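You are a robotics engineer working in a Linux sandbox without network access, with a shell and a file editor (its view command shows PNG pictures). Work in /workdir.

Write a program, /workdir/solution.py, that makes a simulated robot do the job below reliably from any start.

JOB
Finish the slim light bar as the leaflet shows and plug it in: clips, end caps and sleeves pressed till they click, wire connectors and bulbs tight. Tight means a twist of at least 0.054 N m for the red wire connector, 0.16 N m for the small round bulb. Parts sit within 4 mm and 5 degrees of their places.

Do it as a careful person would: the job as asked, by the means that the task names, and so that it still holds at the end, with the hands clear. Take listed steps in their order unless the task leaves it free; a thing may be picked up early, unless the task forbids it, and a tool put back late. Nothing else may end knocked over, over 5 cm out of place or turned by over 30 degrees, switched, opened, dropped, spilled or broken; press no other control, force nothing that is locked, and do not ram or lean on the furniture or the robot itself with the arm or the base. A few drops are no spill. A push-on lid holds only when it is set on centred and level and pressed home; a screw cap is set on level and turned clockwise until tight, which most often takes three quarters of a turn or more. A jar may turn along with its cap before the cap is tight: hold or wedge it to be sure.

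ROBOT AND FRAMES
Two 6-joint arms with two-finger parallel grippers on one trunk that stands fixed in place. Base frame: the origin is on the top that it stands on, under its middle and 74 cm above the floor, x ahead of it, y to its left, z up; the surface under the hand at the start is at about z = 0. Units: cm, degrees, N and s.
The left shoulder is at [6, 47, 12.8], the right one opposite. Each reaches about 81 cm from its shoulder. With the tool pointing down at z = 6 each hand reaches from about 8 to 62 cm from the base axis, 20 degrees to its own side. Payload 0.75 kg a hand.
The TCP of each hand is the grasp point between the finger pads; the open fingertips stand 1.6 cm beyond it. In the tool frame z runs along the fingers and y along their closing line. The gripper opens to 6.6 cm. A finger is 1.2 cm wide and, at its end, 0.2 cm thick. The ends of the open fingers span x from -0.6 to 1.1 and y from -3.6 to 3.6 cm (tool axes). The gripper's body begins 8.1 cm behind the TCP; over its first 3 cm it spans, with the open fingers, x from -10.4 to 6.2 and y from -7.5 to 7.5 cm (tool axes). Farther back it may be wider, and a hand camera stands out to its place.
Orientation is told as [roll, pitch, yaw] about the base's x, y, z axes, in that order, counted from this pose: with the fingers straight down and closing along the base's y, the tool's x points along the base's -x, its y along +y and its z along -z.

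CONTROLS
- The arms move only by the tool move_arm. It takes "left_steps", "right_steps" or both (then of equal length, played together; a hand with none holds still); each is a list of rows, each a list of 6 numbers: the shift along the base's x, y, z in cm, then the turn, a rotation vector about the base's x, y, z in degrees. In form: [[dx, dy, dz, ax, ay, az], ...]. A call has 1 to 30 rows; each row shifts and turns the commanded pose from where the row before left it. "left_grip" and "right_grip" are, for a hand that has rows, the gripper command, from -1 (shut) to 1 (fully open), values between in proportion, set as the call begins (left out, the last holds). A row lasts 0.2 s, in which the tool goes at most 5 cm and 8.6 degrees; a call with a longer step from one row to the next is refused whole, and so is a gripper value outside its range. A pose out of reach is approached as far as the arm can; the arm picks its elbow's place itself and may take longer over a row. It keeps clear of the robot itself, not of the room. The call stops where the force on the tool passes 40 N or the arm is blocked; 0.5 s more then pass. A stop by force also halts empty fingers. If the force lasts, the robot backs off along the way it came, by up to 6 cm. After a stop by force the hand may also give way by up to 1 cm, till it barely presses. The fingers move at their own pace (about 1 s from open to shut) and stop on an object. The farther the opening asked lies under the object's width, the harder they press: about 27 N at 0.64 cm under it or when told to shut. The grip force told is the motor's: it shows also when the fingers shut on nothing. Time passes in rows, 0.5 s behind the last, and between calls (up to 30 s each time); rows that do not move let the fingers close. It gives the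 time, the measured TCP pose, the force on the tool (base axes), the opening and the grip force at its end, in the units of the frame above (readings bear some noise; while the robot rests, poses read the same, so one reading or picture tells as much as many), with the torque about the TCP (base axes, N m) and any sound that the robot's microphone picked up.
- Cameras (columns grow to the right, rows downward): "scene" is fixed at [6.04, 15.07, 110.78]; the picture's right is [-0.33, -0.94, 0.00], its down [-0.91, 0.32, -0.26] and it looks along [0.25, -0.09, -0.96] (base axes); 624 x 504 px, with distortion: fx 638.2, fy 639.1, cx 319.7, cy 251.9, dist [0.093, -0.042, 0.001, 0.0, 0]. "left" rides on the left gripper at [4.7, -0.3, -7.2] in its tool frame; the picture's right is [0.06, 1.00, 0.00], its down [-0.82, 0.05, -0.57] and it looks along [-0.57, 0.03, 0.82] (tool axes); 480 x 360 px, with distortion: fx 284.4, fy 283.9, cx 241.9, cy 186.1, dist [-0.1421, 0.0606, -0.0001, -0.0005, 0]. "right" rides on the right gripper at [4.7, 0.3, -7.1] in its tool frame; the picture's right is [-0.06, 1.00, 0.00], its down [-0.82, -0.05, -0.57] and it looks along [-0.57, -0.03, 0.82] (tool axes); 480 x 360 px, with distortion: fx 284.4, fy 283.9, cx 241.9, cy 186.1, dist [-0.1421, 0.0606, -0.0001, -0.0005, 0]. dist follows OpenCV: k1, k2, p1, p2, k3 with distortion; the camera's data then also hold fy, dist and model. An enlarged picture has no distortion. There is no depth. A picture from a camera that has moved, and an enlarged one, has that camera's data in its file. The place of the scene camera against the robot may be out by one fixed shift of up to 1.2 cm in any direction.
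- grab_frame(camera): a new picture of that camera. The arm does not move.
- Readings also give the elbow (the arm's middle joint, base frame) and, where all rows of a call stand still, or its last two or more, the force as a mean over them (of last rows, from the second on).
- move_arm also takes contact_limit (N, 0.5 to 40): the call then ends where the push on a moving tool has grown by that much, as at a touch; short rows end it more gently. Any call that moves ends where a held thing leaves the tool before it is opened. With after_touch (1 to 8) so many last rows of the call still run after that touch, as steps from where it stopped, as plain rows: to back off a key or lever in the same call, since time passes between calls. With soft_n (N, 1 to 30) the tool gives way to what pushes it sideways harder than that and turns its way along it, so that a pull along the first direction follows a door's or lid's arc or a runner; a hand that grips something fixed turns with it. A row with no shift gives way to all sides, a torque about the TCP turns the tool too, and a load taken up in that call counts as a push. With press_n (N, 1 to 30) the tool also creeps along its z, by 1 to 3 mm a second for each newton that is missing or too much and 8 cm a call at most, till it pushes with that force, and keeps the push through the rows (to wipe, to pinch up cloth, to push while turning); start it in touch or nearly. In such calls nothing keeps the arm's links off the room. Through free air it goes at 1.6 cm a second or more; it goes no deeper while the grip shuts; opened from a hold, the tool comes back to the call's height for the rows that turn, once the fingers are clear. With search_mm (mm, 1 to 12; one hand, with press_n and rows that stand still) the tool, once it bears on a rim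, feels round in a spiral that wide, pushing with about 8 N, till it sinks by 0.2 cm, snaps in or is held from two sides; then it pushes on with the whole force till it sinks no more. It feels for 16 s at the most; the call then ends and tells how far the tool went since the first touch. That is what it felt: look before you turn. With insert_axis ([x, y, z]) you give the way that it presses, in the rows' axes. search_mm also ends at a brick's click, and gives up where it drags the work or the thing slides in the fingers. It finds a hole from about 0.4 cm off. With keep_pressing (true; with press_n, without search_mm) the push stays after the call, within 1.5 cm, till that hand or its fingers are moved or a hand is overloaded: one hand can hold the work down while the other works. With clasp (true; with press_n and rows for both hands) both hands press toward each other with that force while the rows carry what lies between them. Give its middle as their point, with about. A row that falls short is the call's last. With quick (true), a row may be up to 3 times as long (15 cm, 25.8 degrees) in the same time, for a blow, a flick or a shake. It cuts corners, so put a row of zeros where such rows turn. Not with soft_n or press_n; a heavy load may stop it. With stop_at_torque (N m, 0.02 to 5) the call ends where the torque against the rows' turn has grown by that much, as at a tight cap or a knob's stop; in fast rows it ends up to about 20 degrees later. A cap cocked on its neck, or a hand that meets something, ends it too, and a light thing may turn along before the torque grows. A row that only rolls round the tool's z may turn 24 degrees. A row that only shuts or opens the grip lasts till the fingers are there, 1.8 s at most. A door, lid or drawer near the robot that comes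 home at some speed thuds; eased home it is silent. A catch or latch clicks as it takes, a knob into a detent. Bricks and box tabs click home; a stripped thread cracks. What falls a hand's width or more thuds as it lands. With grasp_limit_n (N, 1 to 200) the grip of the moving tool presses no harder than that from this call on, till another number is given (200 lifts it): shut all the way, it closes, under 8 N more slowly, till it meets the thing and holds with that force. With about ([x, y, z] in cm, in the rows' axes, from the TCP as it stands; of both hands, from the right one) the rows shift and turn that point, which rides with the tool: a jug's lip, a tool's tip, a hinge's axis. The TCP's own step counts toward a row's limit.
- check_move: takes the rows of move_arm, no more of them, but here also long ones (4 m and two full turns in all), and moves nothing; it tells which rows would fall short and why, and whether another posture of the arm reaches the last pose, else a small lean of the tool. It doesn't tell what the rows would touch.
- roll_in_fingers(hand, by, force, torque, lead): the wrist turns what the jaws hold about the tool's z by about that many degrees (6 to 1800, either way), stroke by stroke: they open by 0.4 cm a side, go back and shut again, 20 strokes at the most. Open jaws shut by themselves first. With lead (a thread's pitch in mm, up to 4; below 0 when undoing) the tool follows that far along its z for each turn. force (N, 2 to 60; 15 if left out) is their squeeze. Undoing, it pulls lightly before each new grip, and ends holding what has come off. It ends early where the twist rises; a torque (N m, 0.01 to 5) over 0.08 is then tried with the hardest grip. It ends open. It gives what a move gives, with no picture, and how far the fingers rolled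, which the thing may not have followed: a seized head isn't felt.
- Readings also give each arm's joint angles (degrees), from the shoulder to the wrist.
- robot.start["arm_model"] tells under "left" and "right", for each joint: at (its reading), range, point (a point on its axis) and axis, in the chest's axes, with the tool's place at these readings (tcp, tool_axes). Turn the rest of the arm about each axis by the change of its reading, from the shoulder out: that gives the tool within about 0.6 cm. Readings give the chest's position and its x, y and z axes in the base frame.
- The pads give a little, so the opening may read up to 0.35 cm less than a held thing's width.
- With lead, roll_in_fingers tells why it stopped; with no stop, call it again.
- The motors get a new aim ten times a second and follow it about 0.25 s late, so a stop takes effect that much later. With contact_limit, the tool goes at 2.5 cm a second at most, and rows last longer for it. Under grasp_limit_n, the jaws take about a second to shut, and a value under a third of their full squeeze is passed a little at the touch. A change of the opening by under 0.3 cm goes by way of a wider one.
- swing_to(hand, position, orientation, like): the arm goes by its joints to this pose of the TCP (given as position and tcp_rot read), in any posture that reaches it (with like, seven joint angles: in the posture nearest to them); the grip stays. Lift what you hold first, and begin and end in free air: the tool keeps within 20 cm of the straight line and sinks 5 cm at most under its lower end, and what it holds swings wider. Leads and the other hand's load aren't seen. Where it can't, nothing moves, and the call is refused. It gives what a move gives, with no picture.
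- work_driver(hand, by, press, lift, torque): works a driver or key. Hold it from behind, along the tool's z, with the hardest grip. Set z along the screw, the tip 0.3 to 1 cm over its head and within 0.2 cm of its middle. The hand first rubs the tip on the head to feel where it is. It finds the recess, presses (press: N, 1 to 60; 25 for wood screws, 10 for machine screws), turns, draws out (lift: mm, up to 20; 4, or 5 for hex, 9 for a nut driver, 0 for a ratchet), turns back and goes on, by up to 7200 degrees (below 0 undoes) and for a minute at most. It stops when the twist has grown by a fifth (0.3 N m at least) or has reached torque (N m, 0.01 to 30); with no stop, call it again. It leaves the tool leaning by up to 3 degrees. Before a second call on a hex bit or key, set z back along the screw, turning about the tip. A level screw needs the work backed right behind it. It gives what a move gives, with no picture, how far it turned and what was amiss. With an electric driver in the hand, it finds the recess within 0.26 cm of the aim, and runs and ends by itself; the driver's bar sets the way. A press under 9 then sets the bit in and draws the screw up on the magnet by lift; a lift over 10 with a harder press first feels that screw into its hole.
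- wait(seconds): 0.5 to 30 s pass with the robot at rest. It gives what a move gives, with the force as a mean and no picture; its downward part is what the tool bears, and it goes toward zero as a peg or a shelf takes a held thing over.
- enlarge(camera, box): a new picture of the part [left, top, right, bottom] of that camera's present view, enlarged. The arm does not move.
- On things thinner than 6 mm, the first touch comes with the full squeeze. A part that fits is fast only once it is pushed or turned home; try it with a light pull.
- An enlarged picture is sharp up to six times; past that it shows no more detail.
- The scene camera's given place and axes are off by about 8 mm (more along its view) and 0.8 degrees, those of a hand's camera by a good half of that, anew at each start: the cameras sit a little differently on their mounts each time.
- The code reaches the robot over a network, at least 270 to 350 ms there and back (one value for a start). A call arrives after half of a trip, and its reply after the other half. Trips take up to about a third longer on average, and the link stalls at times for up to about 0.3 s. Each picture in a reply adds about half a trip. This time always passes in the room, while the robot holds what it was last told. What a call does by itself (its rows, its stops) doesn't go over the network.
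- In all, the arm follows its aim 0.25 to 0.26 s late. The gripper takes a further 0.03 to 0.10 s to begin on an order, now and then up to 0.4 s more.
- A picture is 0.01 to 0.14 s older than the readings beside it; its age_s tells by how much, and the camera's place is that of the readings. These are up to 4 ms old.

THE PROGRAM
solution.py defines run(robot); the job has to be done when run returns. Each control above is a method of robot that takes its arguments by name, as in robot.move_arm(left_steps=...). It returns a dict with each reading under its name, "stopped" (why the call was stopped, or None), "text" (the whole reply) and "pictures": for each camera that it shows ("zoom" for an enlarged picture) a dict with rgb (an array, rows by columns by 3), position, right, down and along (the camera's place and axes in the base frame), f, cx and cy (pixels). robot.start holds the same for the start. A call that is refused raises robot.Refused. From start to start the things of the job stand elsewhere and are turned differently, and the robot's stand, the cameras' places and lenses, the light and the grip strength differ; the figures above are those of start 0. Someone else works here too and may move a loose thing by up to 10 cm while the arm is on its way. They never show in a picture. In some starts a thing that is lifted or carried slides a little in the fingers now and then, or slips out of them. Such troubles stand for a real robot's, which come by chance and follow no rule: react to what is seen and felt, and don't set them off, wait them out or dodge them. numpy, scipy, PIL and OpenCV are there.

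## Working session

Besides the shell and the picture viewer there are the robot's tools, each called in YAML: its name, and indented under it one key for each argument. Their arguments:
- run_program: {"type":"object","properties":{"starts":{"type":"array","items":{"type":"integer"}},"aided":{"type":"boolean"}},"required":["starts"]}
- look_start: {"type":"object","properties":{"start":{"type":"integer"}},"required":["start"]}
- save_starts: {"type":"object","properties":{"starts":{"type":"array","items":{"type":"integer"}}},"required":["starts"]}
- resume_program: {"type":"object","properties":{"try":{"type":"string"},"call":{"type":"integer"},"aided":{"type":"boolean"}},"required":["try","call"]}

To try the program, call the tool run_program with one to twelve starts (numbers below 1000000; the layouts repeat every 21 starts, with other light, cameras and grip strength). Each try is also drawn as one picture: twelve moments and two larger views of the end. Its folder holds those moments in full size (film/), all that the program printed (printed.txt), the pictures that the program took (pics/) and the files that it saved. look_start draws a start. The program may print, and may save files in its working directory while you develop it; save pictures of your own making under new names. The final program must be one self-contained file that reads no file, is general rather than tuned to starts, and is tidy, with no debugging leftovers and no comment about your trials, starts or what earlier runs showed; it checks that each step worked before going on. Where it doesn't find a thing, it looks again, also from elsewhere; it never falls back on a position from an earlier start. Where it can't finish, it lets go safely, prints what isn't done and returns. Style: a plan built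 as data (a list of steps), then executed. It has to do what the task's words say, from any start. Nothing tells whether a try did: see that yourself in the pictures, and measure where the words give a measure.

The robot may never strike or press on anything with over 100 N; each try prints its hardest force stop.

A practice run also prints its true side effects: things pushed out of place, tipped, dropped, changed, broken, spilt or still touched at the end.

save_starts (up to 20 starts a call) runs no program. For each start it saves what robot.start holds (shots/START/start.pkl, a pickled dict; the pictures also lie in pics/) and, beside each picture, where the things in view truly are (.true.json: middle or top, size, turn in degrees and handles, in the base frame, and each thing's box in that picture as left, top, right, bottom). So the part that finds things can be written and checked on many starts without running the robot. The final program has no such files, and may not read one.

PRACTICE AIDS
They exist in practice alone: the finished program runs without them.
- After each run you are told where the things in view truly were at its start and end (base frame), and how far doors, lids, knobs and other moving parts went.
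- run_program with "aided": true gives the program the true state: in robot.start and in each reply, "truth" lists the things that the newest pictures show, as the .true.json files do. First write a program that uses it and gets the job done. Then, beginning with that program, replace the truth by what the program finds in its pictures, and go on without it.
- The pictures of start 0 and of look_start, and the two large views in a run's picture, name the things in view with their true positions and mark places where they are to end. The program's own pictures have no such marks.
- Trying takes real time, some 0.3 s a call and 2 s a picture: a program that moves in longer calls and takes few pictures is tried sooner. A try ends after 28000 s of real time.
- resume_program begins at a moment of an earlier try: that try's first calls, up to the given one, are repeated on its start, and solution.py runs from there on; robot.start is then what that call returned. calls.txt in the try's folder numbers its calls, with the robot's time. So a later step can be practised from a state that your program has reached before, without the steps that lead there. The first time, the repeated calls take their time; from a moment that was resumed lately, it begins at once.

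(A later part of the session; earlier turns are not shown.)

```bash
cd /workdir/dev; ls; wc -l [0-9]*.py devrun.py; cat 00_head.py 10_geom.py 50_arm.py
```

```text
00_head.py
10_geom.py
20_solids.py
30_fit.py
40_models.py
45_kinds.py
50_arm.py
55_bar.py
60_table.py
65_grasp.py
70_job.py
ba.py
base0.py
devrun.py
ds.py
ds0.pkl
ds1.pkl
ds11.pkl
ds15.pkl
ds16.pkl
ds19.pkl
ds5.pkl
ds6.pkl
ds9.pkl
dv.py
e1.py
e2.py
e3.py
e4.py
e5.py
e6.py
e7.py
e8.py
e9.py
fit_bulb.pkl
fit_cap.pkl
fit_clip.pkl
fit_connector.pkl
fit_cover.pkl
fit_plug.pkl
fit_sleeve.pkl
kin0.py
lag.pkl
mk.sh
o1.txt
o2.txt
p8.py
p9.py
plot.py
t.py
t1.py
t10.py
t11.py
t12.py
t13.py
t14.py
t2.py
t3.py
t4.py
t5.py
t6.py
t7.py
t8.py
t9.py
tri.py
   18 00_head.py
   97 10_geom.py
  144 20_solids.py
  230 30_fit.py
   60 40_models.py
   51 45_kinds.py
  262 50_arm.py
   41 55_bar.py
  189 60_table.py
  109 65_grasp.py
  138 70_job.py
   56 devrun.py
 1395 total
"""Assembles the slim light bar as its leaflet shows, and plugs it in.

Units are cm, degrees and N. Poses are 4 x 4 matrices. The hands' readings are a few degrees off, so
every fine move is measured in the hand's own camera: solid models of the bar, the fingers and the
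parts are fitted to the edges in the picture.
"""
import math
from dataclasses import dataclass, field
from functools import lru_cache
from itertools import product

import cv2
import numpy as np
from scipy.optimize import least_squares
from scipy.spatial import ConvexHull
from scipy.spatial.transform import Rotation

cv2.setNumThreads(1)


# ---------------------------------------------------------------- poses

X, Y, Z = np.eye(3)
DOWN = np.diag([-1.0, 1.0, -1.0])  # the tool's axes with the fingers down, closing along y


def turn(vector):
    return cv2.Rodrigues(np.radians(np.asarray(vector, float)))[0]


def turn_y(angle):
    c, s = math.cos(math.radians(angle)), math.sin(math.radians(angle))
    return np.array([[c, 0, s], [0, 1, 0], [-s, 0, c]])


def turn_z(angle):
    c, s = math.cos(math.radians(angle)), math.sin(math.radians(angle))
    return np.array([[c, -s, 0], [s, c, 0], [0, 0, 1]])


def turn_of(rotation):
    return Rotation.from_matrix(rotation[:3, :3]).as_rotvec(degrees=True)


def pose(place=(0, 0, 0), rotation=None):
    result = np.eye(4)
    result[:3, 3] = place
    if rotation is not None:
        result[:3, :3] = rotation
    return result


def inverse(frame):
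    return pose(-frame[:3, :3].T @ frame[:3, 3], frame[:3, :3].T)


def carry(frame, points):
    return np.asarray(points, float) @ frame[:3, :3].T + frame[:3, 3]


def motion(six):
    """The pose of a shift and a rotation vector."""
    return pose(six[:3], turn(six[3:]))


def six_of(frame):
    return np.r_[frame[:3, 3], turn_of(frame)]


def shifted(frame, by):
    return pose(by) @ frame


def turned(frame, vector, about=None):
    """The frame turned about base axes through a point, by default its own origin."""
    about = frame[:3, 3] if about is None else np.asarray(about, float)
    return pose(about) @ pose(rotation=turn(vector)) @ pose(-about) @ frame


def step_to(goal, start):
    """The shift and the turn, both in outer axes, that lead from one pose to another."""
    return np.r_[goal[:3, 3] - start[:3, 3], turn_of(goal[:3, :3] @ start[:3, :3].T)]


def adjoint(frame):
    """Maps a small motion told in the frame's own axes to the same motion told outside it."""
    rotation, place = frame[:3, :3], frame[:3, 3]
    lever = np.cross(place, rotation.T).T * math.pi / 180
    return np.block([[rotation, lever], [np.zeros((3, 3)), rotation]])


def length(vector):
    return float(np.linalg.norm(vector))


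def unit(vectors):
    vectors = np.asarray(vectors, float)
    return vectors / np.maximum(np.linalg.norm(vectors, axis=-1, keepdims=True), 1e-9)


def angle_between(a, b):
    return math.degrees(math.acos(np.clip(unit(a) @ unit(b), -1, 1)))


def aligning(a, b):
    """The smallest rotation vector that takes direction a to direction b."""
    return unit(np.cross(a, b)) * angle_between(a, b)


def heading(vector):
    return math.degrees(math.atan2(vector[1], vector[0]))


def wrapped(angle, period=360):
    return (angle + period / 2) % period - period / 2


# ---------------------------------------------------------------- an arm: kinematics, calibration, moves

class Trouble(Exception):
    """A step did not go as planned."""


class Linkage:
    """Joints: swivel, shoulder, elbow, forearm roll, wrist pitch, wrist roll."""
    LOWER = np.array([-170, -95, 17, -165, 8, -168])
    UPPER = np.array([170, 67, 170, 165, 123, 168])
    CRANK = 11.31  # the upper arm's line leads the shoulder's angle by this much

    def __init__(self, model, chest):
        points = np.array(model["point"], float) + chest
        self.shoulder = points[1]
        self.upper, self.fore = length(points[3] - points[1]), length(points[5] - points[3])
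        self.hand = length(np.add(model["tcp"], chest) - points[5])

    def chain(self, q):
        """Elbow, wrist and the tool's pose."""
        swivel = turn_z(q[0])
        elbow = self.shoulder + swivel @ turn_y(q[1] + self.CRANK)[:, 2] * self.upper
        forearm = swivel @ turn_y(q[1] + q[2])
        wrist = elbow + forearm[:, 2] * self.fore
        axes = forearm @ turn_z(q[3]) @ turn_y(q[4]) @ turn_z(q[5])
        return elbow, wrist, pose(wrist + axes[:, 2] * self.hand, axes)

    def tool(self, q):
        return self.chain(q)[2]

    def joints(self, tool):
        """The elbow-up posture; a pose out of reach gives the straight arm."""
        way = tool[:3, 3] - self.hand * tool[:3, 2] - self.shoulder
        cosine = (way @ way - self.upper ** 2 - self.fore ** 2) / (2 * self.upper * self.fore)
        bend = math.acos(np.clip(cosine, -1, 1))
        lean = math.atan2(length(way[:2]), way[2]) - math.atan2(self.fore * math.sin(bend),
                                                                 self.upper + self.fore * math.cos(bend))
        m = (turn_z(heading(way)) @ turn_y(math.degrees(lean + bend))).T @ tool[:3, :3]
        return np.array([heading(way), math.degrees(lean) - self.CRANK, math.degrees(bend) + self.CRANK,
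                         heading(m[:, 2]), angle_between(m[:, 2], Z), heading((-m[2, 0], m[2, 1]))])

    def slopes(self, q):
        tool = self.tool(q)
        return np.column_stack([step_to(self.tool(q + step), tool) * 1e3 for step in np.eye(6) * 1e-3])

    def allows(self, q, spare=0):
        return bool(np.all(q > self.LOWER + spare) and np.all(q < self.UPPER - spare))


def read_pose(reply, side):
    axes = Rotation.from_euler("xyz", reply[side + "_tcp_rot"], degrees=True).as_matrix() @ DOWN
    return pose(reply[side + "_position"], axes)


class Calibration:
    """Where the hand truly is in the bar's frame, learnt from pictures of the bar and the fingers.

    The unknowns are the joints' offsets, the camera's mount, the base's pose and the sag of two joints.
    """
    SPREAD = np.r_[0.6, 0.6, 0.7, 2, 2, 2, 0.45, 0.45, 0.45, 0.4, 0.4, 0.4, 2, 2, 0.2, 0.25, 0.25, 1, 0.3, 0.3]

    def __init__(self, linkage, mount, base):
        self.linkage, self.told_mount, self.rough_base = linkage, mount, base
        self.x = np.zeros(len(self.SPREAD))
        self.covariance = np.diag(self.SPREAD ** 2)
        self.records = []

    def offsets(self, q, x):
        sag = np.sin(np.radians([q[1] + q[2], q[1] + q[2] + q[4]]))
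        return x[:6] + (0, 0, x[18] * sag[0], 0, x[19] * sag[1], 0)

    def base(self, x=None):
        return self.rough_base @ motion((self.x if x is None else x)[12:18])

    def mount(self, x=None):
        return self.told_mount @ motion((self.x if x is None else x)[6:12])

    def tool(self, q, x=None):
        x = self.x if x is None else x
        return self.base(x) @ self.linkage.tool(q + self.offsets(q, x))

    def camera(self, q, x=None):
        """The camera's pose at these joint readings; with none, its pose in the tool's frame."""
        return self.mount(x) if q is None else self.tool(q, x) @ self.mount(x)

    def joints(self, tool):
        q = self.linkage.joints(inverse(self.base()) @ tool)
        return q - self.offsets(q - self.x[:6], self.x)

    def slopes(self, q):
        back = inverse(self.camera(q))
        return np.column_stack([six_of(back @ self.camera(q, self.x + step)) * 1e3
                                for step in np.eye(len(self.x)) * 1e-3])

    def doubt(self, q, floor=(0.05, 0.15)):
        """A basis for what the camera's pose may be off by, as a motion of the bar's frame."""
        slopes = self.slopes(q)
        spread = slopes @ self.covariance @ slopes.T + np.diag(np.repeat(floor, 3) ** 2)
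        return adjoint(self.camera(q)) @ np.linalg.cholesky(spread)

    def learn(self, q, fit):
        """Takes in a fit that was made from the camera pose which this calibration gave."""
        camera = inverse(fit.frame) @ self.camera(q)
        information = adjoint(camera).T @ fit.information @ adjoint(camera)
        floor = np.diag(np.repeat((0.015, 0.05), 3) ** 2)
        spread = 2 * np.linalg.inv(information + 1e-4 * np.eye(6)) + floor
        self.records.append([q, camera, np.linalg.inv(np.linalg.cholesky(spread)), None])
        for _ in range(3):
            normal, pull = np.diag(self.SPREAD ** -2.0), -self.x / self.SPREAD ** 2
            for record in self.records:
                q, camera, scale, slopes = record
                if slopes is None or len(self.records) < 8:
                    slopes = record[3] = scale @ self.slopes(q)
                miss = scale @ six_of(inverse(self.camera(q)) @ camera)
                trust = 1 / (1 + miss @ miss / 20)
                normal, pull = normal + trust * slopes.T @ slopes, pull + trust * slopes.T @ miss
            self.covariance = np.linalg.inv(normal)
            self.x = self.x + self.covariance @ pull


class Arm:
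    """Moves one arm by its joints.

    Friction makes each joint trail its command by some play, which is fed forward. A Kalman filter
    tracks that play and the commanded pose, which the robot does not tell.
    """
    PLAY = np.array([0.15, 0.95, 0.45, 0.15, 0.15, 0.2])
    OPEN = 6.6

    def __init__(self, robot, side):
        self.robot, self.side = robot, side
        self.sign = 1 if side == "left" else -1
        self.linkage = Linkage(robot.start["arm_model"][side], np.array(robot.start["chest position"]))
        self.told_mount = inverse(read_pose(robot.start, side)) @ Picture(robot.start["pictures"][side]).told
        self.calibration = None
        self.tints = None
        self.part, self.hold = None, None  # what the fingers hold, and its pose in the tool's frame
        self.play = self.PLAY.copy()
        self.covariance = np.diag(np.r_[np.zeros(6), (0.2 * self.PLAY) ** 2])
        self.take(robot.start)
        self.lose_aim()

    def take(self, reply):
        self.q = self.linkage.joints(read_pose(reply, self.side))
        self.gap = reply[self.side + "_finger_gap"]
        self.force = np.array(reply.get(self.side + "_mean force", reply[self.side + "_force"]))
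        self.reply = reply
        return reply

    @property
    def tool(self):
        return self.calibration.tool(self.q)

    def joints(self, tool):
        return self.calibration.joints(tool)

    def reaches(self, tool, spare=0):
        return self.linkage.allows(self.joints(tool), spare)

    def send(self, rows, gap=None, **options):
        if gap is not None:
            options[self.side + "_grip"] = float(np.clip(2 * gap / self.OPEN - 1, -1, 1))
        return self.take(self.robot.move_arm(**{self.side + "_steps": np.array(rows, float).tolist()}, **options))

    def lose_aim(self, turn_too=True):
        """After a stop or a press the command lies somewhere near the hand."""
        near, count = self.linkage.tool(self.q), 6 if turn_too else 3
        self.aim = near if turn_too else pose(near[:3, 3], self.aim[:3, :3])
        self.covariance[:count], self.covariance[:, :count] = 0, 0
        self.covariance[:count, :count] = np.eye(count)
        self.learn_play(np.zeros(6), 0)

    def learn_play(self, way, travel):
        """Takes in where the joints came to rest; way is the side that each came from, or 0."""
        drift = np.r_[np.full(6, 0.01), self.PLAY * min(0.02 + 0.002 * travel, 0.08)]
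        self.covariance += np.diag(drift ** 2)
        to_joints = np.linalg.inv(self.linkage.slopes(self.q))
        miss = way * self.play - to_joints @ step_to(self.aim, self.linkage.tool(self.q))
        slopes = np.c_[to_joints, -np.diag(way)]
        noise = (np.diag((self.PLAY * np.where(np.abs(way) == 1, 0.1, 0.6)) ** 2)
                 + to_joints @ np.diag(np.repeat((0.04, 0.2), 3) ** 2) @ to_joints.T)
        gain = self.covariance @ slopes.T @ np.linalg.inv(slopes @ self.covariance @ slopes.T + noise)
        change = gain @ miss
        self.covariance -= gain @ slopes @ self.covariance
        self.aim = turned(shifted(self.aim, change[:3]), change[3:6])
        self.play = np.clip(self.play + change[6:], 0.4 * self.PLAY, 1.8 * self.PLAY)

    def follow(self, path, rest=2, **options):
        """Goes through these joint readings, one to a row, after a row that takes up the play."""
        start, rows, run = self.q, [], np.zeros(6)
        for before, q in zip([start, *path], path):
            step = q - before
            run = np.where(step * run >= 0, run + step, step)
            way = np.clip(run / (0.1 * self.PLAY), -1, 1)
            for aim in [q] if rows else [start, q]:
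                aim = self.linkage.tool(aim + way * self.play)
                row = step_to(aim, self.aim)
                count = math.ceil(max(length(row[:3]) / 4.9, length(row[3:]) / 8.5, 1))
                rows += [row / count] * count
                self.aim = aim
        rows += [np.zeros(6)] * rest
        for first in range(0, len(rows), 30):
            if self.send(rows[first:first + 30], **options)["stopped"]:
                self.lose_aim()
                raise Trouble("the arm was stopped: " + self.reply["stopped"])
        self.learn_play(way, np.abs(self.q - start).max())
        LOG("   follow", step_to(self.calibration.tool(path[-1]), self.tool) if self.calibration else "", self.play[:3])

    def line(self, tool, step=1.5, start=None):
        """Joint readings along a straight line, from the present pose unless another is given."""
        start = self.tool if start is None else start
        way = step_to(tool, start)
        count = math.ceil(max(length(way[:3]) / step, length(way[3:]) / 8, 1))
        return [self.joints(turned(shifted(start, way[:3] * k / count), way[3:] * k / count))
                for k in range(1, count + 1)]

    def nudge(self, shift, spin=(0, 0, 0), **options):
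        """Moves the command by a small step, told in the bar's axes."""
        row = (np.array([shift, spin], float) @ self.calibration.base()[:3, :3]).ravel()
        count = math.ceil(max(length(row[:3]) / 0.8, 1))
        self.aim = turned(shifted(self.aim, row[:3]), row[3:])
        if self.send([row / count] * count + [np.zeros(6)], **options)["stopped"]:
            self.lose_aim()
            raise Trouble("the arm was stopped: " + self.reply["stopped"])

    def approach(self, tool, axis, within, about=(0, 0, 0), tries=5):
        """Comes down the axis to a pose, never back, steering till it is within so far to the side."""
        for attempt in range(tries):
            miss = carry(tool, about) - carry(self.tool, about)
            ahead, spin = miss @ axis, step_to(tool, self.tool)[3:]
            aside = miss - ahead * axis
            LOG("      approach", aside, "%.2f" % ahead, spin)
            if ahead < 0.1 and length(aside) < within or ahead < -0.25:
                break
            spin = np.where(np.abs(spin) > (0.8, 0.8, 0.4), spin, 0)
            forward = ahead if length(aside) < within or attempt >= tries - 2 else 0.5 * ahead
            self.nudge(aside + max(forward - 0.05, 0) * axis, spin)

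    def grip(self, gap, **options):
        return self.send([np.zeros(6)], gap, **options)

    def look(self, box=None):
        """A picture from the hand's camera."""
        if box is None:
            picture = Picture(self.robot.grab_frame(camera=self.side)["pictures"][self.side])
        else:
            picture = Picture(self.robot.enlarge(camera=self.side, box=[int(v) for v in box])["pictures"]["zoom"])
        picture.q, picture.tints = self.q, self.tints
        if self.calibration:
            picture.camera = self.calibration.camera(self.q)
            picture.screens = moved(fingers(self.gap) + self.load(), inverse(self.calibration.mount()))
        return picture

    def load(self):
        """A model of what the fingers hold, in the tool's frame."""
        return moved(self.part.kind.model, self.hold) if self.part else []

    def points(self):
        points = hand_points(round(self.gap, 1))
        return np.vstack([points, carry(self.hold, self.part.kind.points)]) if self.part else points
```

```bash
cd /workdir/dev; cat 20_solids.py 30_fit.py
```

```text
# ---------------------------------------------------------------- solid models

def line_points(a, b, step):
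    count = int(np.clip(length(b - a) / step, 2, 400))
    share = (np.arange(count)[:, None] + 0.5) / count
    return a + share * (b - a), np.tile(unit(b - a), (count, 1))


def circle_points(centre, u, v, radius, step):
    count = int(np.clip(2 * math.pi * radius / step, 8, 300))
    angle = np.arange(count)[:, None] * 2 * math.pi / count
    return centre + radius * (np.cos(angle) * u + np.sin(angle) * v), np.cos(angle) * v - np.sin(angle) * u


class Solid:
    """A convex body. It hides what lies behind it and shows edges, each with the weight given."""

    def __init__(self, corners, weight=1.0):
        self.corners = np.asarray(corners, float)
        self.weight = weight
        self.hull = ConvexHull(self.corners)
        self.planes = np.unique(self.hull.equations.round(6), axis=0)
        self.centre = self.corners.mean(0)
        self.radius = np.linalg.norm(self.corners - self.centre, axis=1).max()
        sides = {tuple(sorted(pair)) for face in self.hull.simplices for pair in zip(face, np.roll(face, 1))}
        self.skin = np.vstack([self.corners] + [line_points(*self.corners[list(pair)], 0.6)[0] for pair in sides
                                                if len(self.corners) <= 12])

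    def hides(self, points, eye, margin=-0.015):
        rays = eye - points
        near = np.linalg.norm(np.cross(self.centre - points, unit(rays)), axis=1) < self.radius + max(margin, 0)
        depth = points[near] @ self.planes[:, :3].T + self.planes[:, 3] - margin
        rate = rays[near] @ self.planes[:, :3].T
        share = -depth / np.where(np.abs(rate) < 1e-9, 1e-9, rate)
        enter = np.where(rate < 0, share, 0).max(1, initial=0)
        leave = np.where(rate >= 0, share, 1).min(1, initial=1)
        near[near] = enter < leave
        return near

    def edges(self, eye, step):
        """Yields points, tangents and whether they lie on the body's outline as seen from the eye."""
        faces = self.hull.equations
        front = faces[:, :3] @ eye + faces[:, 3] > 0
        for i, neighbours in enumerate(self.hull.neighbors):
            for k, j in enumerate(neighbours):
                if j > i and (front[i] or front[j]) and faces[i, :3] @ faces[j, :3] < 0.95:
                    a, b = self.corners[np.delete(self.hull.simplices[i], k)]
                    yield *line_points(a, b, step), front[i] != front[j]


def box(x, y, z, weight=1.0):
    return Solid(list(product(x, y, z)), weight)


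class Round(Solid):
    """A cylinder or cone that stands along z."""

    def __init__(self, x, y, z, radius, top_radius=None, weight=1.0, rims=(True, True)):
        self.ends = np.array([[x, y, z[0]], [x, y, z[1]]], float)
        self.radii = (radius, top_radius or radius)
        self.rims = rims
        ring = np.array([turn(Z * a)[:, 0] for a in range(0, 360, 15)])
        super().__init__(np.vstack([e + r * ring for e, r in zip(self.ends, self.radii)]), weight)

    def edges(self, eye, step):
        height = self.ends[1, 2] - self.ends[0, 2]
        slope = (self.radii[0] - self.radii[1]) / height
        offset = eye - self.ends[0]
        limit = self.radii[0] - slope * offset[2]
        for end, radius, shown, side in zip(self.ends, self.radii, self.rims, (-1, 1)):
            if shown:
                points, tangents = circle_points(end, X, Y, radius, step)
                wall = unit(points - end) @ offset > limit
                face = side * (eye - end)[2] > 0
                yield points[wall != face], tangents[wall != face], True
                yield points[wall & face], tangents[wall & face], False
        if abs(limit) < length(offset[:2]):
            spread = math.degrees(math.acos(limit / length(offset[:2])))
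            for side in (-spread, spread):
                out = turn(Z * (heading(offset) + side))[:, 0]
                yield *line_points(self.ends[0] + self.radii[0] * out, self.ends[1] + self.radii[1] * out, step), True


class Tube(Round):
    """A thin ring: one can look into it from either end."""

    def hides(self, points, eye, margin=-0.015):
        rays, end = eye - points, self.ends[int(eye[2] > self.centre[2])]
        through = points + rays * ((end[2] - points[:, 2]) / np.where(rays[:, 2] == 0, 1e-9, rays[:, 2]))[:, None]
        return super().hides(points, eye, margin) & (np.linalg.norm(through - end, axis=1) > self.radii[0] - 0.1)


class Ball(Solid):
    def __init__(self, centre, radius, weight=1.0):
        grid = [turn(Z * a) @ turn(Y * b)[:, 2] for a in range(0, 360, 30) for b in range(0, 181, 30)]
        super().__init__(np.asarray(centre) + radius * np.array(grid), weight)
        self.centre, self.radius = np.asarray(centre, float), radius

    def edges(self, eye, step):
        way = unit(eye - self.centre)
        sine = self.radius / length(eye - self.centre)
        u = unit(np.cross(way, (0.3, 0.8, 0.1)))
        yield *circle_points(self.centre + way * self.radius * sine, u, np.cross(way, u),
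                             self.radius * math.sqrt(1 - sine ** 2), step), True


class Mark:
    """A line on a surface, such as the rim of a hole: a level circle, or a chain of corners."""

    def __init__(self, corners, radius=None, weight=1.0):
        self.corners, self.radius, self.weight = np.array(corners, float), radius, weight
        self.centre, self.skin = self.corners.mean(0), np.zeros((0, 3))

    def hides(self, points, eye, margin=0):
        return np.zeros(len(points), bool)

    def edges(self, eye, step):
        if self.radius:
            yield *circle_points(self.centre, X, Y, self.radius, step), False
        for a, b in zip(self.corners, self.corners[1:]):
            yield *line_points(a, b, step), False


def rectangle(x, y, z, weight=1.0):
    return Mark([(x[i], y[j], z) for i, j in ((0, 0), (0, 1), (1, 1), (1, 0), (0, 0))], weight=weight)


def placed(solids, frame=None):
    """A model: a list of solids, each with the pose of the frame that it is told in."""
    return [(solid, np.eye(4) if frame is None else frame) for solid in solids]


def moved(model, frame):
    return [(solid, frame @ own) for solid, own in model]


def hidden(model, points, eye, margin=-0.015):
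    result = np.zeros(len(points), bool)
    for solid, frame in model:
        back = inverse(frame)
        result |= solid.hides(carry(back, points), carry(back, eye), margin)
    return result


# ---------------------------------------------------------------- pictures and edge fitting

class Picture:
    """A camera picture. Points are told in the camera's axes: right, down, along."""

    def __init__(self, data):
        self.rgb = np.asarray(data["rgb"], np.float32)
        self.size = np.array(self.rgb.shape[1::-1])
        self.focus = np.array([data["f"], data.get("fy", data["f"])])
        self.centre = np.array([data["cx"], data["cy"]]) - 0.5
        self.dist = np.array(data.get("dist", np.zeros(5)), float)
        axes = np.column_stack([data["right"], data["down"], data["along"]])
        self.told = pose(data["position"], Rotation.from_matrix(axes).as_matrix())
        self.smooth = cv2.GaussianBlur(self.rgb, (0, 0), 0.7)
        self.screens = []  # a model of what stands before this camera: fingers, a held part
        self.camera = self.told  # its pose in the frame that it is used in
        self.tints = None  # the chroma of the table's wood and of the board, as this camera sees them
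        self.fields = {}

    def project(self, points):
        x, y = np.moveaxis(points[..., :2] / np.maximum(points[..., 2:], 0.5), -1, 0)
        k1, k2, p1, p2, k3 = self.dist
        r2 = np.minimum(x * x + y * y, 2.0)
        gain = 1 + r2 * (k1 + r2 * (k2 + r2 * k3))
        bent = np.stack([x * gain + 2 * p1 * x * y + p2 * (r2 + 2 * x * x),
                         y * gain + 2 * p2 * x * y + p1 * (r2 + 2 * y * y)], -1)
        return bent * self.focus + self.centre

    def rays(self, pixels):
        flat = (np.asarray(pixels, float).reshape(-1, 1, 2) - self.centre) / self.focus
        flat = cv2.undistortPoints(flat, np.eye(3), self.dist).reshape(-1, 2)
        return np.c_[flat, np.ones(len(flat))]

    def shows(self, points, border=3):
        pixels = self.project(points)
        return (points[..., 2] > 1) & np.all((pixels > border) & (pixels < self.size - 1 - border), -1)

    def covered(self, model, in_camera, margin=0):
        """The pixels that the solids of a model cover."""
        mask = np.zeros(self.size[::-1], np.uint8)
        for solid, frame in model:
            points = carry(in_camera @ frame, solid.skin)
            points = points[(points[:, 2] > 0.5) & (np.linalg.norm(points[:, :2], axis=1) < 1.41 * points[:, 2])]
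            if len(points):
                cv2.fillConvexPoly(mask, cv2.convexHull(self.project(points).round().astype(np.int32)), 1)
        return cv2.dilate(mask, np.ones((2 * margin + 1,) * 2)) > 0

    def clear(self):
        """1 where nothing stands right before the camera."""
        if self.fields.get("screens") is not self.screens:
            self.fields.update(screens=self.screens, clear=1 - np.float32(self.covered(self.screens, np.eye(4), 5)))
        return self.fields["clear"]

    def sees(self, point, others=()):
        own = carry(inverse(self.camera), [point])
        return bool(self.shows(own, 8)[0] and not hidden(self.screens, own, np.zeros(3), 0.1)[0]
                    and not hidden(others, np.array([point]), self.camera[:3, 3])[0])

    def chroma(self):
        level = np.log(self.smooth + 4)
        return level[..., [0, 2]] - level[..., [1]]

    def colour(self, name):
        """How surely each pixel has this colour, judged against those of the bare wood and board."""
        if name not in self.fields:
            wood, board = self.tints
            red, blue = np.moveaxis((self.chroma() - wood) * 0.4 / length(board - wood), -1, 0)
            yellow = np.minimum(-0.72 * red - 0.69 * blue - 0.05, 0.2 - red) / 0.04
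            measure = {"red": np.minimum(red - 0.2, blue + 0.4 * red + 0.05) / 0.08,
                       "yellow": yellow,
                       "brass": np.maximum(yellow, (self.smooth[..., 1] - 244) / 6),
                       "bare": (0.09 - np.minimum(np.hypot(red, blue), np.hypot(red + 0.28, blue - 0.29))) / 0.04,
                       "grey": (0.085 - np.hypot(red + 0.135, blue - 0.205)) / 0.04}[name]
            self.fields[name] = np.clip(measure + 0.5, 0, 1).astype(np.float32)
        return self.fields[name]

    def directions(self, blur):
        """Edge directions as doubled angles, so that texture cancels out when they are blurred."""
        if 0 not in self.fields:
            gx, gy = (cv2.Sobel(self.smooth, cv2.CV_32F, *d) / 8 for d in ((1, 0), (0, 1)))
            level = cv2.GaussianBlur(self.rgb.mean(2), (0, 0), 2) + 25
            power = (gx * gx + gy * gy).sum(2) + (0.045 * level) ** 2
            self.fields[0] = np.dstack([(gx * gx - gy * gy).sum(2), 2 * (gx * gy).sum(2)]) / power[..., None]
        if blur not in self.fields:
            self.fields[blur] = cv2.GaussianBlur(self.fields[0], (0, 0), blur) * math.hypot(1, blur / 1.5)
        return self.fields[blur]


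def sampled(image, pixels):
    return cv2.remap(image, pixels.astype(np.float32), None, cv2.INTER_LINEAR, borderMode=cv2.BORDER_REPLICATE)


class Outline:
    """The edges of a model that one picture shows, as points with tangents in the model's frame."""

    def __init__(self, picture, model, in_camera, others=(), spacing=4, border=3):
        self.picture = picture
        eye = inverse(in_camera)[:3, 3]
        rows = [np.zeros((0, 12))]
        for solid, frame in model:
            if solid.weight > 0:
                own_eye = carry(inverse(frame), eye)
                reach = np.clip(length(own_eye - solid.centre), 4, abs(own_eye[2]) + 10)
                for points, tangents, outer in solid.edges(own_eye, spacing * reach / picture.focus[0]):
                    points = carry(frame, points)
                    rows.append(np.c_[points, tangents @ frame[:3, :3].T, points - carry(frame, solid.centre),
                                      np.tile([outer, solid.weight, len(rows)], (len(points), 1))])
        rows = np.vstack(rows)
        rows = rows[picture.shows(carry(in_camera, rows[:, :3]), border)]
        rows = rows[~hidden(picture.screens, carry(in_camera, rows[:, :3]), np.zeros(3), 0.05)]
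        rows = rows[~hidden(model, rows[:, :3], eye)]
        rows = rows[~hidden(others, rows[:, :3], eye)]
        self.points, self.tangents, self.outward = rows[:, :3], rows[:, 3:6], rows[:, 6:9]
        self.outer = rows[:, 9] > 0
        self.edge = rows[:, 11].astype(int)
        self.weights = rows[:, 10] / np.sqrt(1 + np.bincount(self.edge)[self.edge] / 25)

    def linearised(self, in_camera, basis):
        """Pixels, outward edge normals, and how the pixels move with each column of the basis."""
        def at(points):
            return self.picture.project(carry(in_camera, points))
        pixels = at(self.points)
        normals = unit(at(self.points + 0.01 * self.tangents) - pixels) @ np.array([[0, 1], [-1, 0]])
        normals *= np.where(((at(self.points + 0.01 * unit(self.outward)) - pixels) * normals).sum(1) < 0, -1, 1)[:, None]
        rates = [(at(self.points + 1e-3 * (b[:3] + np.cross(np.radians(b[3:]), self.points))) - pixels) * 1e3
                 for b in basis.T]
        return pixels, normals, np.stack(rates, -1)

    def nearest_edges(self, pixels, normals, reach, colour=None):
        """For each point, the distance along its normal to the likeliest edge, and that edge's strength."""
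        steps = np.arange(-2.5 * reach - 2, 2.5 * reach + 2.1, 0.5)
        line = pixels[:, None] + steps[None, :, None] * normals[:, None]
        side = normals[:, None, ::-1] * (1.2, -1.2)
        profile = sum(sampled(self.picture.smooth, line + k * side) for k in (-1, 0, 1)) / 3
        slope = np.linalg.norm(profile[:, 2:] - profile[:, :-2], axis=2)
        before, here, after = slope[:, :-2], slope[:, 1:-1], slope[:, 2:]
        place = steps[2:-2] + 0.25 * (after - before) / np.maximum(2 * here - before - after, 1e-3)
        strength = here ** 2 / (here ** 2 + (0.045 * (profile[:, 2:-2].mean(2) + 25)) ** 2)
        strength *= (here >= before) & (here > after)
        if colour is not None:
            mask = self.picture.colour(colour)
            inside, outside = (sampled(mask, line[:, 2:-2] + k * normals[:, None]) for k in (-2.5, 2.5))
            strength *= np.where(self.outer[:, None], 0.15 + 0.85 * inside * (1 - 0.7 * outside), 0.3 + 0.7 * inside)
        best = (strength * np.exp(-0.5 * np.minimum(np.abs(place / reach), 9) ** 2)).argmax(1)
        rows = np.arange(len(pixels))
        return np.clip(place[rows, best], steps[0], steps[-1]), strength[rows, best]


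@dataclass
class Fit:
    frame: np.ndarray  # the model's pose
    quality: float  # the share of its edges that were found
    support: float  # the same as a weighted count
    information: np.ndarray  # what the edges tell of a small motion in the model's frame
    strain: float = 0.0  # how far it lies from the guess, in standard deviations


def refine(sights, model, guess, basis, start, reaches, others=(), colour=None):
    """Pulls the model onto the nearest edges. The pose is guess @ motion(basis @ x), x about 1 in size."""
    x = np.array(start, float)
    for index, reach in enumerate(reaches):
        frame = guess @ motion(basis @ x)
        if index % 3 == 0:
            around = moved(others, inverse(frame))
            outlines = [Outline(picture, model, inverse(camera) @ frame, around) for picture, camera in sights]
        parts = []
        for outline, (_, camera) in zip(outlines, sights):
            if len(outline.points):
                pixels, normals, rates = outline.linearised(inverse(camera) @ frame, np.eye(6))
                offsets, strengths = outline.nearest_edges(pixels, normals, reach, colour)
                parts.append(np.c_[np.einsum("ni,nik->nk", normals, rates), offsets, strengths, outline.weights])
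        if not parts:
            return Fit(guess, 0, 0, np.zeros((6, 6)))
        parts = np.vstack(parts)
        slopes, offsets, strengths, weights = parts[:, :6], parts[:, 6], parts[:, 7], parts[:, 8]
        rates, step = slopes @ basis, np.zeros(len(x))
        for _ in range(4):
            trust = 0.5 * weights * strengths / (1 + ((offsets - rates @ step) / (0.8 * reach)) ** 2) ** 2
            normal = rates.T @ (rates * trust[:, None]) + np.eye(len(x))
            step = np.linalg.solve(normal, rates.T @ (trust * offsets) - x)
        x += step
    support = float(weights @ (strengths * np.exp(-0.5 * (offsets - rates @ step) ** 2)))
    return Fit(guess @ motion(basis @ x), support / weights.sum(), support, slopes.T @ (slopes * trust[:, None]),
               length(x))


def search(sights, model, guess, basis, others=(), count=3):
    """Tries many poses against blurred edges, ever finer, and gives the best few that differ."""
    random = np.random.default_rng(0)
    views = []
    for picture, camera in sights:
        outline = Outline(picture, model, inverse(camera) @ guess, moved(others, inverse(guess)), border=-10)
        if len(outline.points):
            pick = random.choice(len(outline.points), 250, p=outline.weights / outline.weights.sum())
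            pixels, normals, rates = (a[pick] for a in outline.linearised(inverse(camera) @ guess, basis))
            doubled = np.c_[normals[:, 0] ** 2 - normals[:, 1] ** 2, 2 * normals.prod(1)]
            views.append((picture, pixels, rates, doubled))
    if not views:
        return []
    rates = np.vstack([view[2].reshape(-1, basis.shape[1]) for view in views])
    power, axes = np.linalg.eigh(rates.T @ rates / len(rates))
    spread = np.sqrt(np.maximum(power, 1e-9))  # pixels for each unit of x, along these axes
    xs = random.normal(size=(4000, len(power))) * 1.2
    blur = float(np.clip(round(spread.max() / 4), 2, 6))
    while True:
        score = -0.002 * (xs ** 2).sum(1)
        for picture, pixels, rates, doubled in views:
            spots = pixels + (xs @ rates.reshape(-1, len(power)).T).reshape(len(xs), -1, 2)
            score += np.einsum("hnk,nk->h", sampled(picture.directions(blur), spots), doubled) / len(pixels)
        best = []
        for x in xs[np.argsort(-score)[:300]]:
            if len(best) < 25 and all(length((x - b) @ axes * spread) > 0.7 * blur for b in best):
                best.append(x)
        if blur < 1.5:
            return best[:count]
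        noise = random.normal(size=(len(best), 1500 // len(best), len(power))) * np.minimum(0.6 * blur / spread, 0.6)
        noise[:, 0] = 0
        xs = (np.array(best)[:, None] + noise @ axes.T).reshape(-1, len(power))
        blur = round(blur * 0.7, 1)


def fit_model(sights, model, guess, basis, others=(), colour=None, count=3):
    """Finds the model near the guess. Each sight is a picture with its camera's pose."""
    starts = [np.zeros(basis.shape[1])] + (search(sights, model, guess, basis, others, count) if count else [])
    fits = [refine(sights, model, guess, basis, x, (3, 2.5, 2, 1.5, 1.2, 1), others, colour) for x in starts]
    best = max(fits, key=lambda fit: fit.quality - 0.002 * fit.strain ** 2)
    x = np.linalg.lstsq(basis, six_of(inverse(guess) @ best.frame), rcond=None)[0]
    return refine(sights, model, guess, basis, x, (1.5, 1, 1), others, colour)
```

```bash
cd /workdir/dev; cat 40_models.py 45_kinds.py 55_bar.py
```

```text
# ---------------------------------------------------------------- the kit and the fingers

# The bar's frame lies on the table under the channel's middle; y runs along it, away from the outlet.
BOARD_TOP, PLINTH_TOP, PLATE_TOP, SEAT_TOP, SOCKET_TOP, OUTLET_TOP = 0.92, 2.09, 2.33, 2.77, 7.9, 6.24
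SOCKETS = (17.25, 5.75, -5.75, -17.25)
SEATS = (0.0, -21.21)
WIRES = (11.5, -11.5)
ENDS = (24.15, -24.15)
OUTLET = -31.46
RINGS = (2.2, 10.5, 18.8, 27.1)


def span(middle, half):
    return middle - half, middle + half


BOARD = [box((-14.49, 15.4), (-39.88, 35.9), (0, BOARD_TOP)),
         *(Round(9.99, y, (BOARD_TOP, 2.29), 1.89) for y in RINGS),
         *(Mark([(9.99, y, 2.29)], 1.36) for y in RINGS)]
FRAME = [box(span(0, 3.38), (-34.9, 26.18), (BOARD_TOP, PLINTH_TOP)),
         box(span(0, 2.64), span(OUTLET, 2.64), (PLINTH_TOP, 6.16)),
         rectangle(span(0, 1.785), span(OUTLET, 1.785), OUTLET_TOP, 2),
         Mark([(-1.01, OUTLET, OUTLET_TOP)], 0.24, 2),
         *(rectangle(span(0, 0.36), span(OUTLET + y, 0.11), OUTLET_TOP, 2) for y in (-0.63, 0.63)),
         *(Round(0, y, (PLATE_TOP, SOCKET_TOP), 1.685, weight=2) for y in SOCKETS),
         *(Mark([(0, y, SOCKET_TOP)], 1.48, 2) for y in SOCKETS)]
CHANNEL = [rectangle(span(0, 2.53), span(0, 24.98), PLATE_TOP, 0.5),
           *(box(span(x, 0.05), span(0, 23.05), (PLATE_TOP, 3.05), 0) for x in (-2.53, 2.53)),
           *(Round(x, y, (PLATE_TOP, 3.32), 0.295) for x in (-1.7, 1.7) for y in ENDS),
           *(box(span(x, 0.125), span(y, 1.03), (PLATE_TOP, SEAT_TOP)) for x in (-1.362, 1.362) for y in SEATS),
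           *(box(span(x, 0.36), span(y + d, 0.133), (PLATE_TOP, SEAT_TOP))
             for x in (-0.875, 0.875) for y in SEATS for d in (-0.896, 0.896))]

# A finger in the tool's frame, with the gripper shut.
FINGER = np.array([(0.84, 0, 1.55), (0.84, 0.15, 1.55), (-0.15, 0, 1.55), (-0.15, 0.15, 1.55),
                   (1.95, 0.56, -4.1), (1.95, 2.71, -4.1), (-2.2, 0.56, -4.1), (-2.2, 2.71, -4.1)])
FINGERS = {side: Solid(FINGER * (1, side, 1)) for side in (-1, 1)}
KNUCKLES = {side: box((-3, 2.75), (0.56 * side, 3.6 * side), (-6.5, -4.1), 0) for side in (-1, 1)}


def fingers(gap):
    return [(part[side], pose((0, side * gap / 2, 0))) for side in (-1, 1) for part in (FINGERS, KNUCKLES)]


def finger_outline(gap):
    """The fingers' edges that stand against the background in the hand's camera."""
    lines = [FINGER[[1, 5]], FINGER[[0, 2, 6]]]
    return placed([Mark((line + (0, gap / 2, 0)) * (1, side, 1)) for line in lines for side in (-1, 1)])


BODY = np.vstack([solid.skin for solid in (box((-3.6, 3.6), (-7.5, 7.5), (-11.1, -8.1)),
                                           box((-10.4, 6.2), (-3.2, 3.2), (-13, -8.1)),
                                           box((-4, 4), (-4, 4), (-23, -11)))])


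@lru_cache(maxsize=50)
def hand_points(gap):
    return np.vstack([BODY] + [carry(frame, solid.skin) for solid, frame in fingers(gap)])


@dataclass(eq=False)
class Kind:
    """A kind of part. Its frame lies in the middle of its foot, with z up when it is fitted."""
    name: str
    count: int
    solids: list
    colour: str
    turns: int  # how many of its turns about z look alike; 0 if it is round
    rests: list  # the turns in which it may lie on the table, the usual one first
    grips: list  # (heading of the tool's x, height of the touch, width there, the touch's z in the tool's frame)

    def __post_init__(self):
        self.model = placed(self.solids)
        self.points = np.vstack([solid.skin for solid in self.solids])
        bodies = [solid for solid in self.solids if isinstance(solid, Solid)]
        self.middle = np.average([body.centre for body in bodies], 0, [body.hull.volume for body in bodies]) * Z
        self.radius = np.linalg.norm(self.points - self.middle, axis=1).max()

    def resting(self, x, y, ground, yaw=0, rest=0):
        rotation = turn_z(yaw) @ turn(self.rests[rest])
        lowest = ((self.points - self.middle) @ rotation[2]).min()
        return pose((x, y, ground - lowest), rotation) @ pose(-self.middle)


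UPRIGHT, FLAT, ON_END, HEAD_DOWN = (0, 0, 0), (90, 0, 0), (0, 90, 0), (180, 0, 0)
CLIP = Kind("clip", 2, [box(span(0, 1.19), span(0, 0.69), (0.63, 1.9)),
                        *(box((0.41 * side, 1.16 * side), span(0, 0.66), (0, 0.63)) for side in (-1, 1))],
            "yellow", 2, [UPRIGHT, FLAT, ON_END], [(90, 1.35, 2.4, 0.95), (0, 1.35, 1.4, 0.95)])
CONNECTOR = Kind("connector", 2, [Round(0, 0, (0, 0.8), 0.67, 0.66, rims=(True, False)),
                                  Round(0, 0, (0.8, 2.4), 0.66, 0.425, rims=(False, True))],
                 "red", 0, [UPRIGHT, (95, 0, 0)], [(0, 0.9, 1.3, 0.9)])
CAP = Kind("end cap", 2, [box(span(0, 2.89), span(0, 0.79), (1.5, 3.6)), box(span(0, 0.5), span(0, 0.79), (0.73, 1.5)),
                          *(box((0.5 * side, 2.89 * side), span(0, 0.79), (0, 1.5)) for side in (-1, 1))],
           "grey", 2, [UPRIGHT, FLAT], [(0, 2.4, 1.6, 0.3), (90, 2.4, 5.8, 0.3)])
COVER = Kind("cover", 1, [box(span(0, 2.9), span(0, 23.19), (0, 3.6)), *(Mark([(0, y, 3.601)], 1.88, 2) for y in SOCKETS)],
             "brass", 2, [UPRIGHT], [(90, 2.3, 5.8, 0.3)])
SLEEVE = Kind("sleeve", 4, [Tube(0, 0, (0, 2.19), 2.475)], "yellow", 0, [UPRIGHT], [(0, 1.3, 4.95, 0.7)])
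BULB = Kind("bulb", 4, [Ball((0, 0, 5.31), 2.58), Round(0, 0, (0.24, 2.14), 1.255, rims=(True, False)),
                        Round(0, 0, (2.14, 3.4), 1.21, 1.74), Round(0, 0, (0, 0.24), 0.5, weight=0)],
            "grey", 0, [UPRIGHT, (78, 0, 0)], [(0, 5.31, 5.16, 0.3)])
PLUG = Kind("plug", 1, [box(span(0, 0.75), span(0, 1.21), (1.6, 1.78)), box(span(0, 0.64), span(0, 1.12), (1.78, 3.38)),
                        box(span(0, 0.54), span(0, 0.8), (3.38, 4.92)),
                        *(box(span(0, 0.29), span(y, 0.07), (0, 1.6)) for y in (-0.637, 0.637))],
            "grey", 2, [ON_END], [(0, 2.65, 2.24, 1.0)])
KINDS = (COVER, BULB, SLEEVE, PLUG, CAP, CLIP, CONNECTOR)  # the big ones hide the small ones, so they are sought first

# The leaflet leans back from its lower edge, on a stand.
LEAFLET = placed([Solid([(x + d, y, z) for d in (0, 0.1) for y in (-21, 21) for x, z in ((0, 0.1), (14.7, 25.8))])])
LEAFLET_ROOM = [box((x, 26), span(0, 21.2), (0, min(1.76 * (x + 1.5), 26)), 0) for x in np.arange(0, 15, 1.5)]


# ---------------------------------------------------------------- finding the bar

def from_above(picture, image, grid, height):
    """The image as it lies on a surface over this grid of (x, y), and where the picture shows that surface."""
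    points = carry(inverse(picture.camera), np.dstack([grid, np.broadcast_to(height, grid.shape[:2])]))
    pixels = picture.project(points)
    return sampled(image, pixels), picture.shows(points) & (sampled(picture.clear(), pixels) > 0.5)


def surface_tints(pictures):
    """The chroma of the wood and of the board in the pictures of one camera."""
    grid = np.dstack(np.meshgrid(np.arange(-28.0, 17), np.arange(-44.0, 45), indexing="ij"))
    on_board = np.all((grid > BOARD[0].corners.min(0)[:2]) & (grid < BOARD[0].corners.max(0)[:2]), -1)
    views = [from_above(picture, picture.chroma(), grid, BOARD_TOP * on_board) for picture in pictures]
    return [np.median(np.vstack([chroma[seen & where] for chroma, seen in views]), 0)
            for where in (~on_board, on_board & (grid[..., 0] > 4))]


def rough_bar(pictures):
    """The bar's frame in the robot's base: where its board covers the most blue."""
    xs, ys = np.arange(0.0, 75), np.arange(-65.0, 65)
    total, count = 0, 0
    for picture in pictures:
        blue = (picture.smooth[..., 2] - picture.smooth[..., 0]) / (picture.smooth.sum(2) + 30)
        blue, seen = from_above(picture, blue, np.dstack(np.meshgrid(xs, ys, indexing="ij")), BOARD_TOP)
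        total, count = total + blue * seen, count + seen
    blue = total / np.maximum(count, 1)
    low, high = np.percentile(blue[count > 0], (25, 92))
    blue = np.clip((blue - low) / (high - low) - 0.4, -0.4, 0.6) * (count > 0)
    grid = np.dstack(np.meshgrid(np.arange(-30.0, 31), np.arange(-50.0, 51), indexing="ij"))
    best = []
    for yaw in range(-10, 11):
        own = grid @ turn_z(yaw)[:2, :2]
        inside = np.all((own > BOARD[0].corners.min(0)[:2]) & (own < BOARD[0].corners.max(0)[:2]), -1)
        score = cv2.filter2D(blue, -1, inside / inside.sum(), borderType=cv2.BORDER_CONSTANT)
        i, j = np.unravel_index(score.argmax(), score.shape)
        best.append((score[i, j] - 0.0005 * yaw ** 2, xs[i], ys[j], yaw))
    _, x, y, yaw = max(best)
    return pose((x, y, 0), turn_z(yaw))
```

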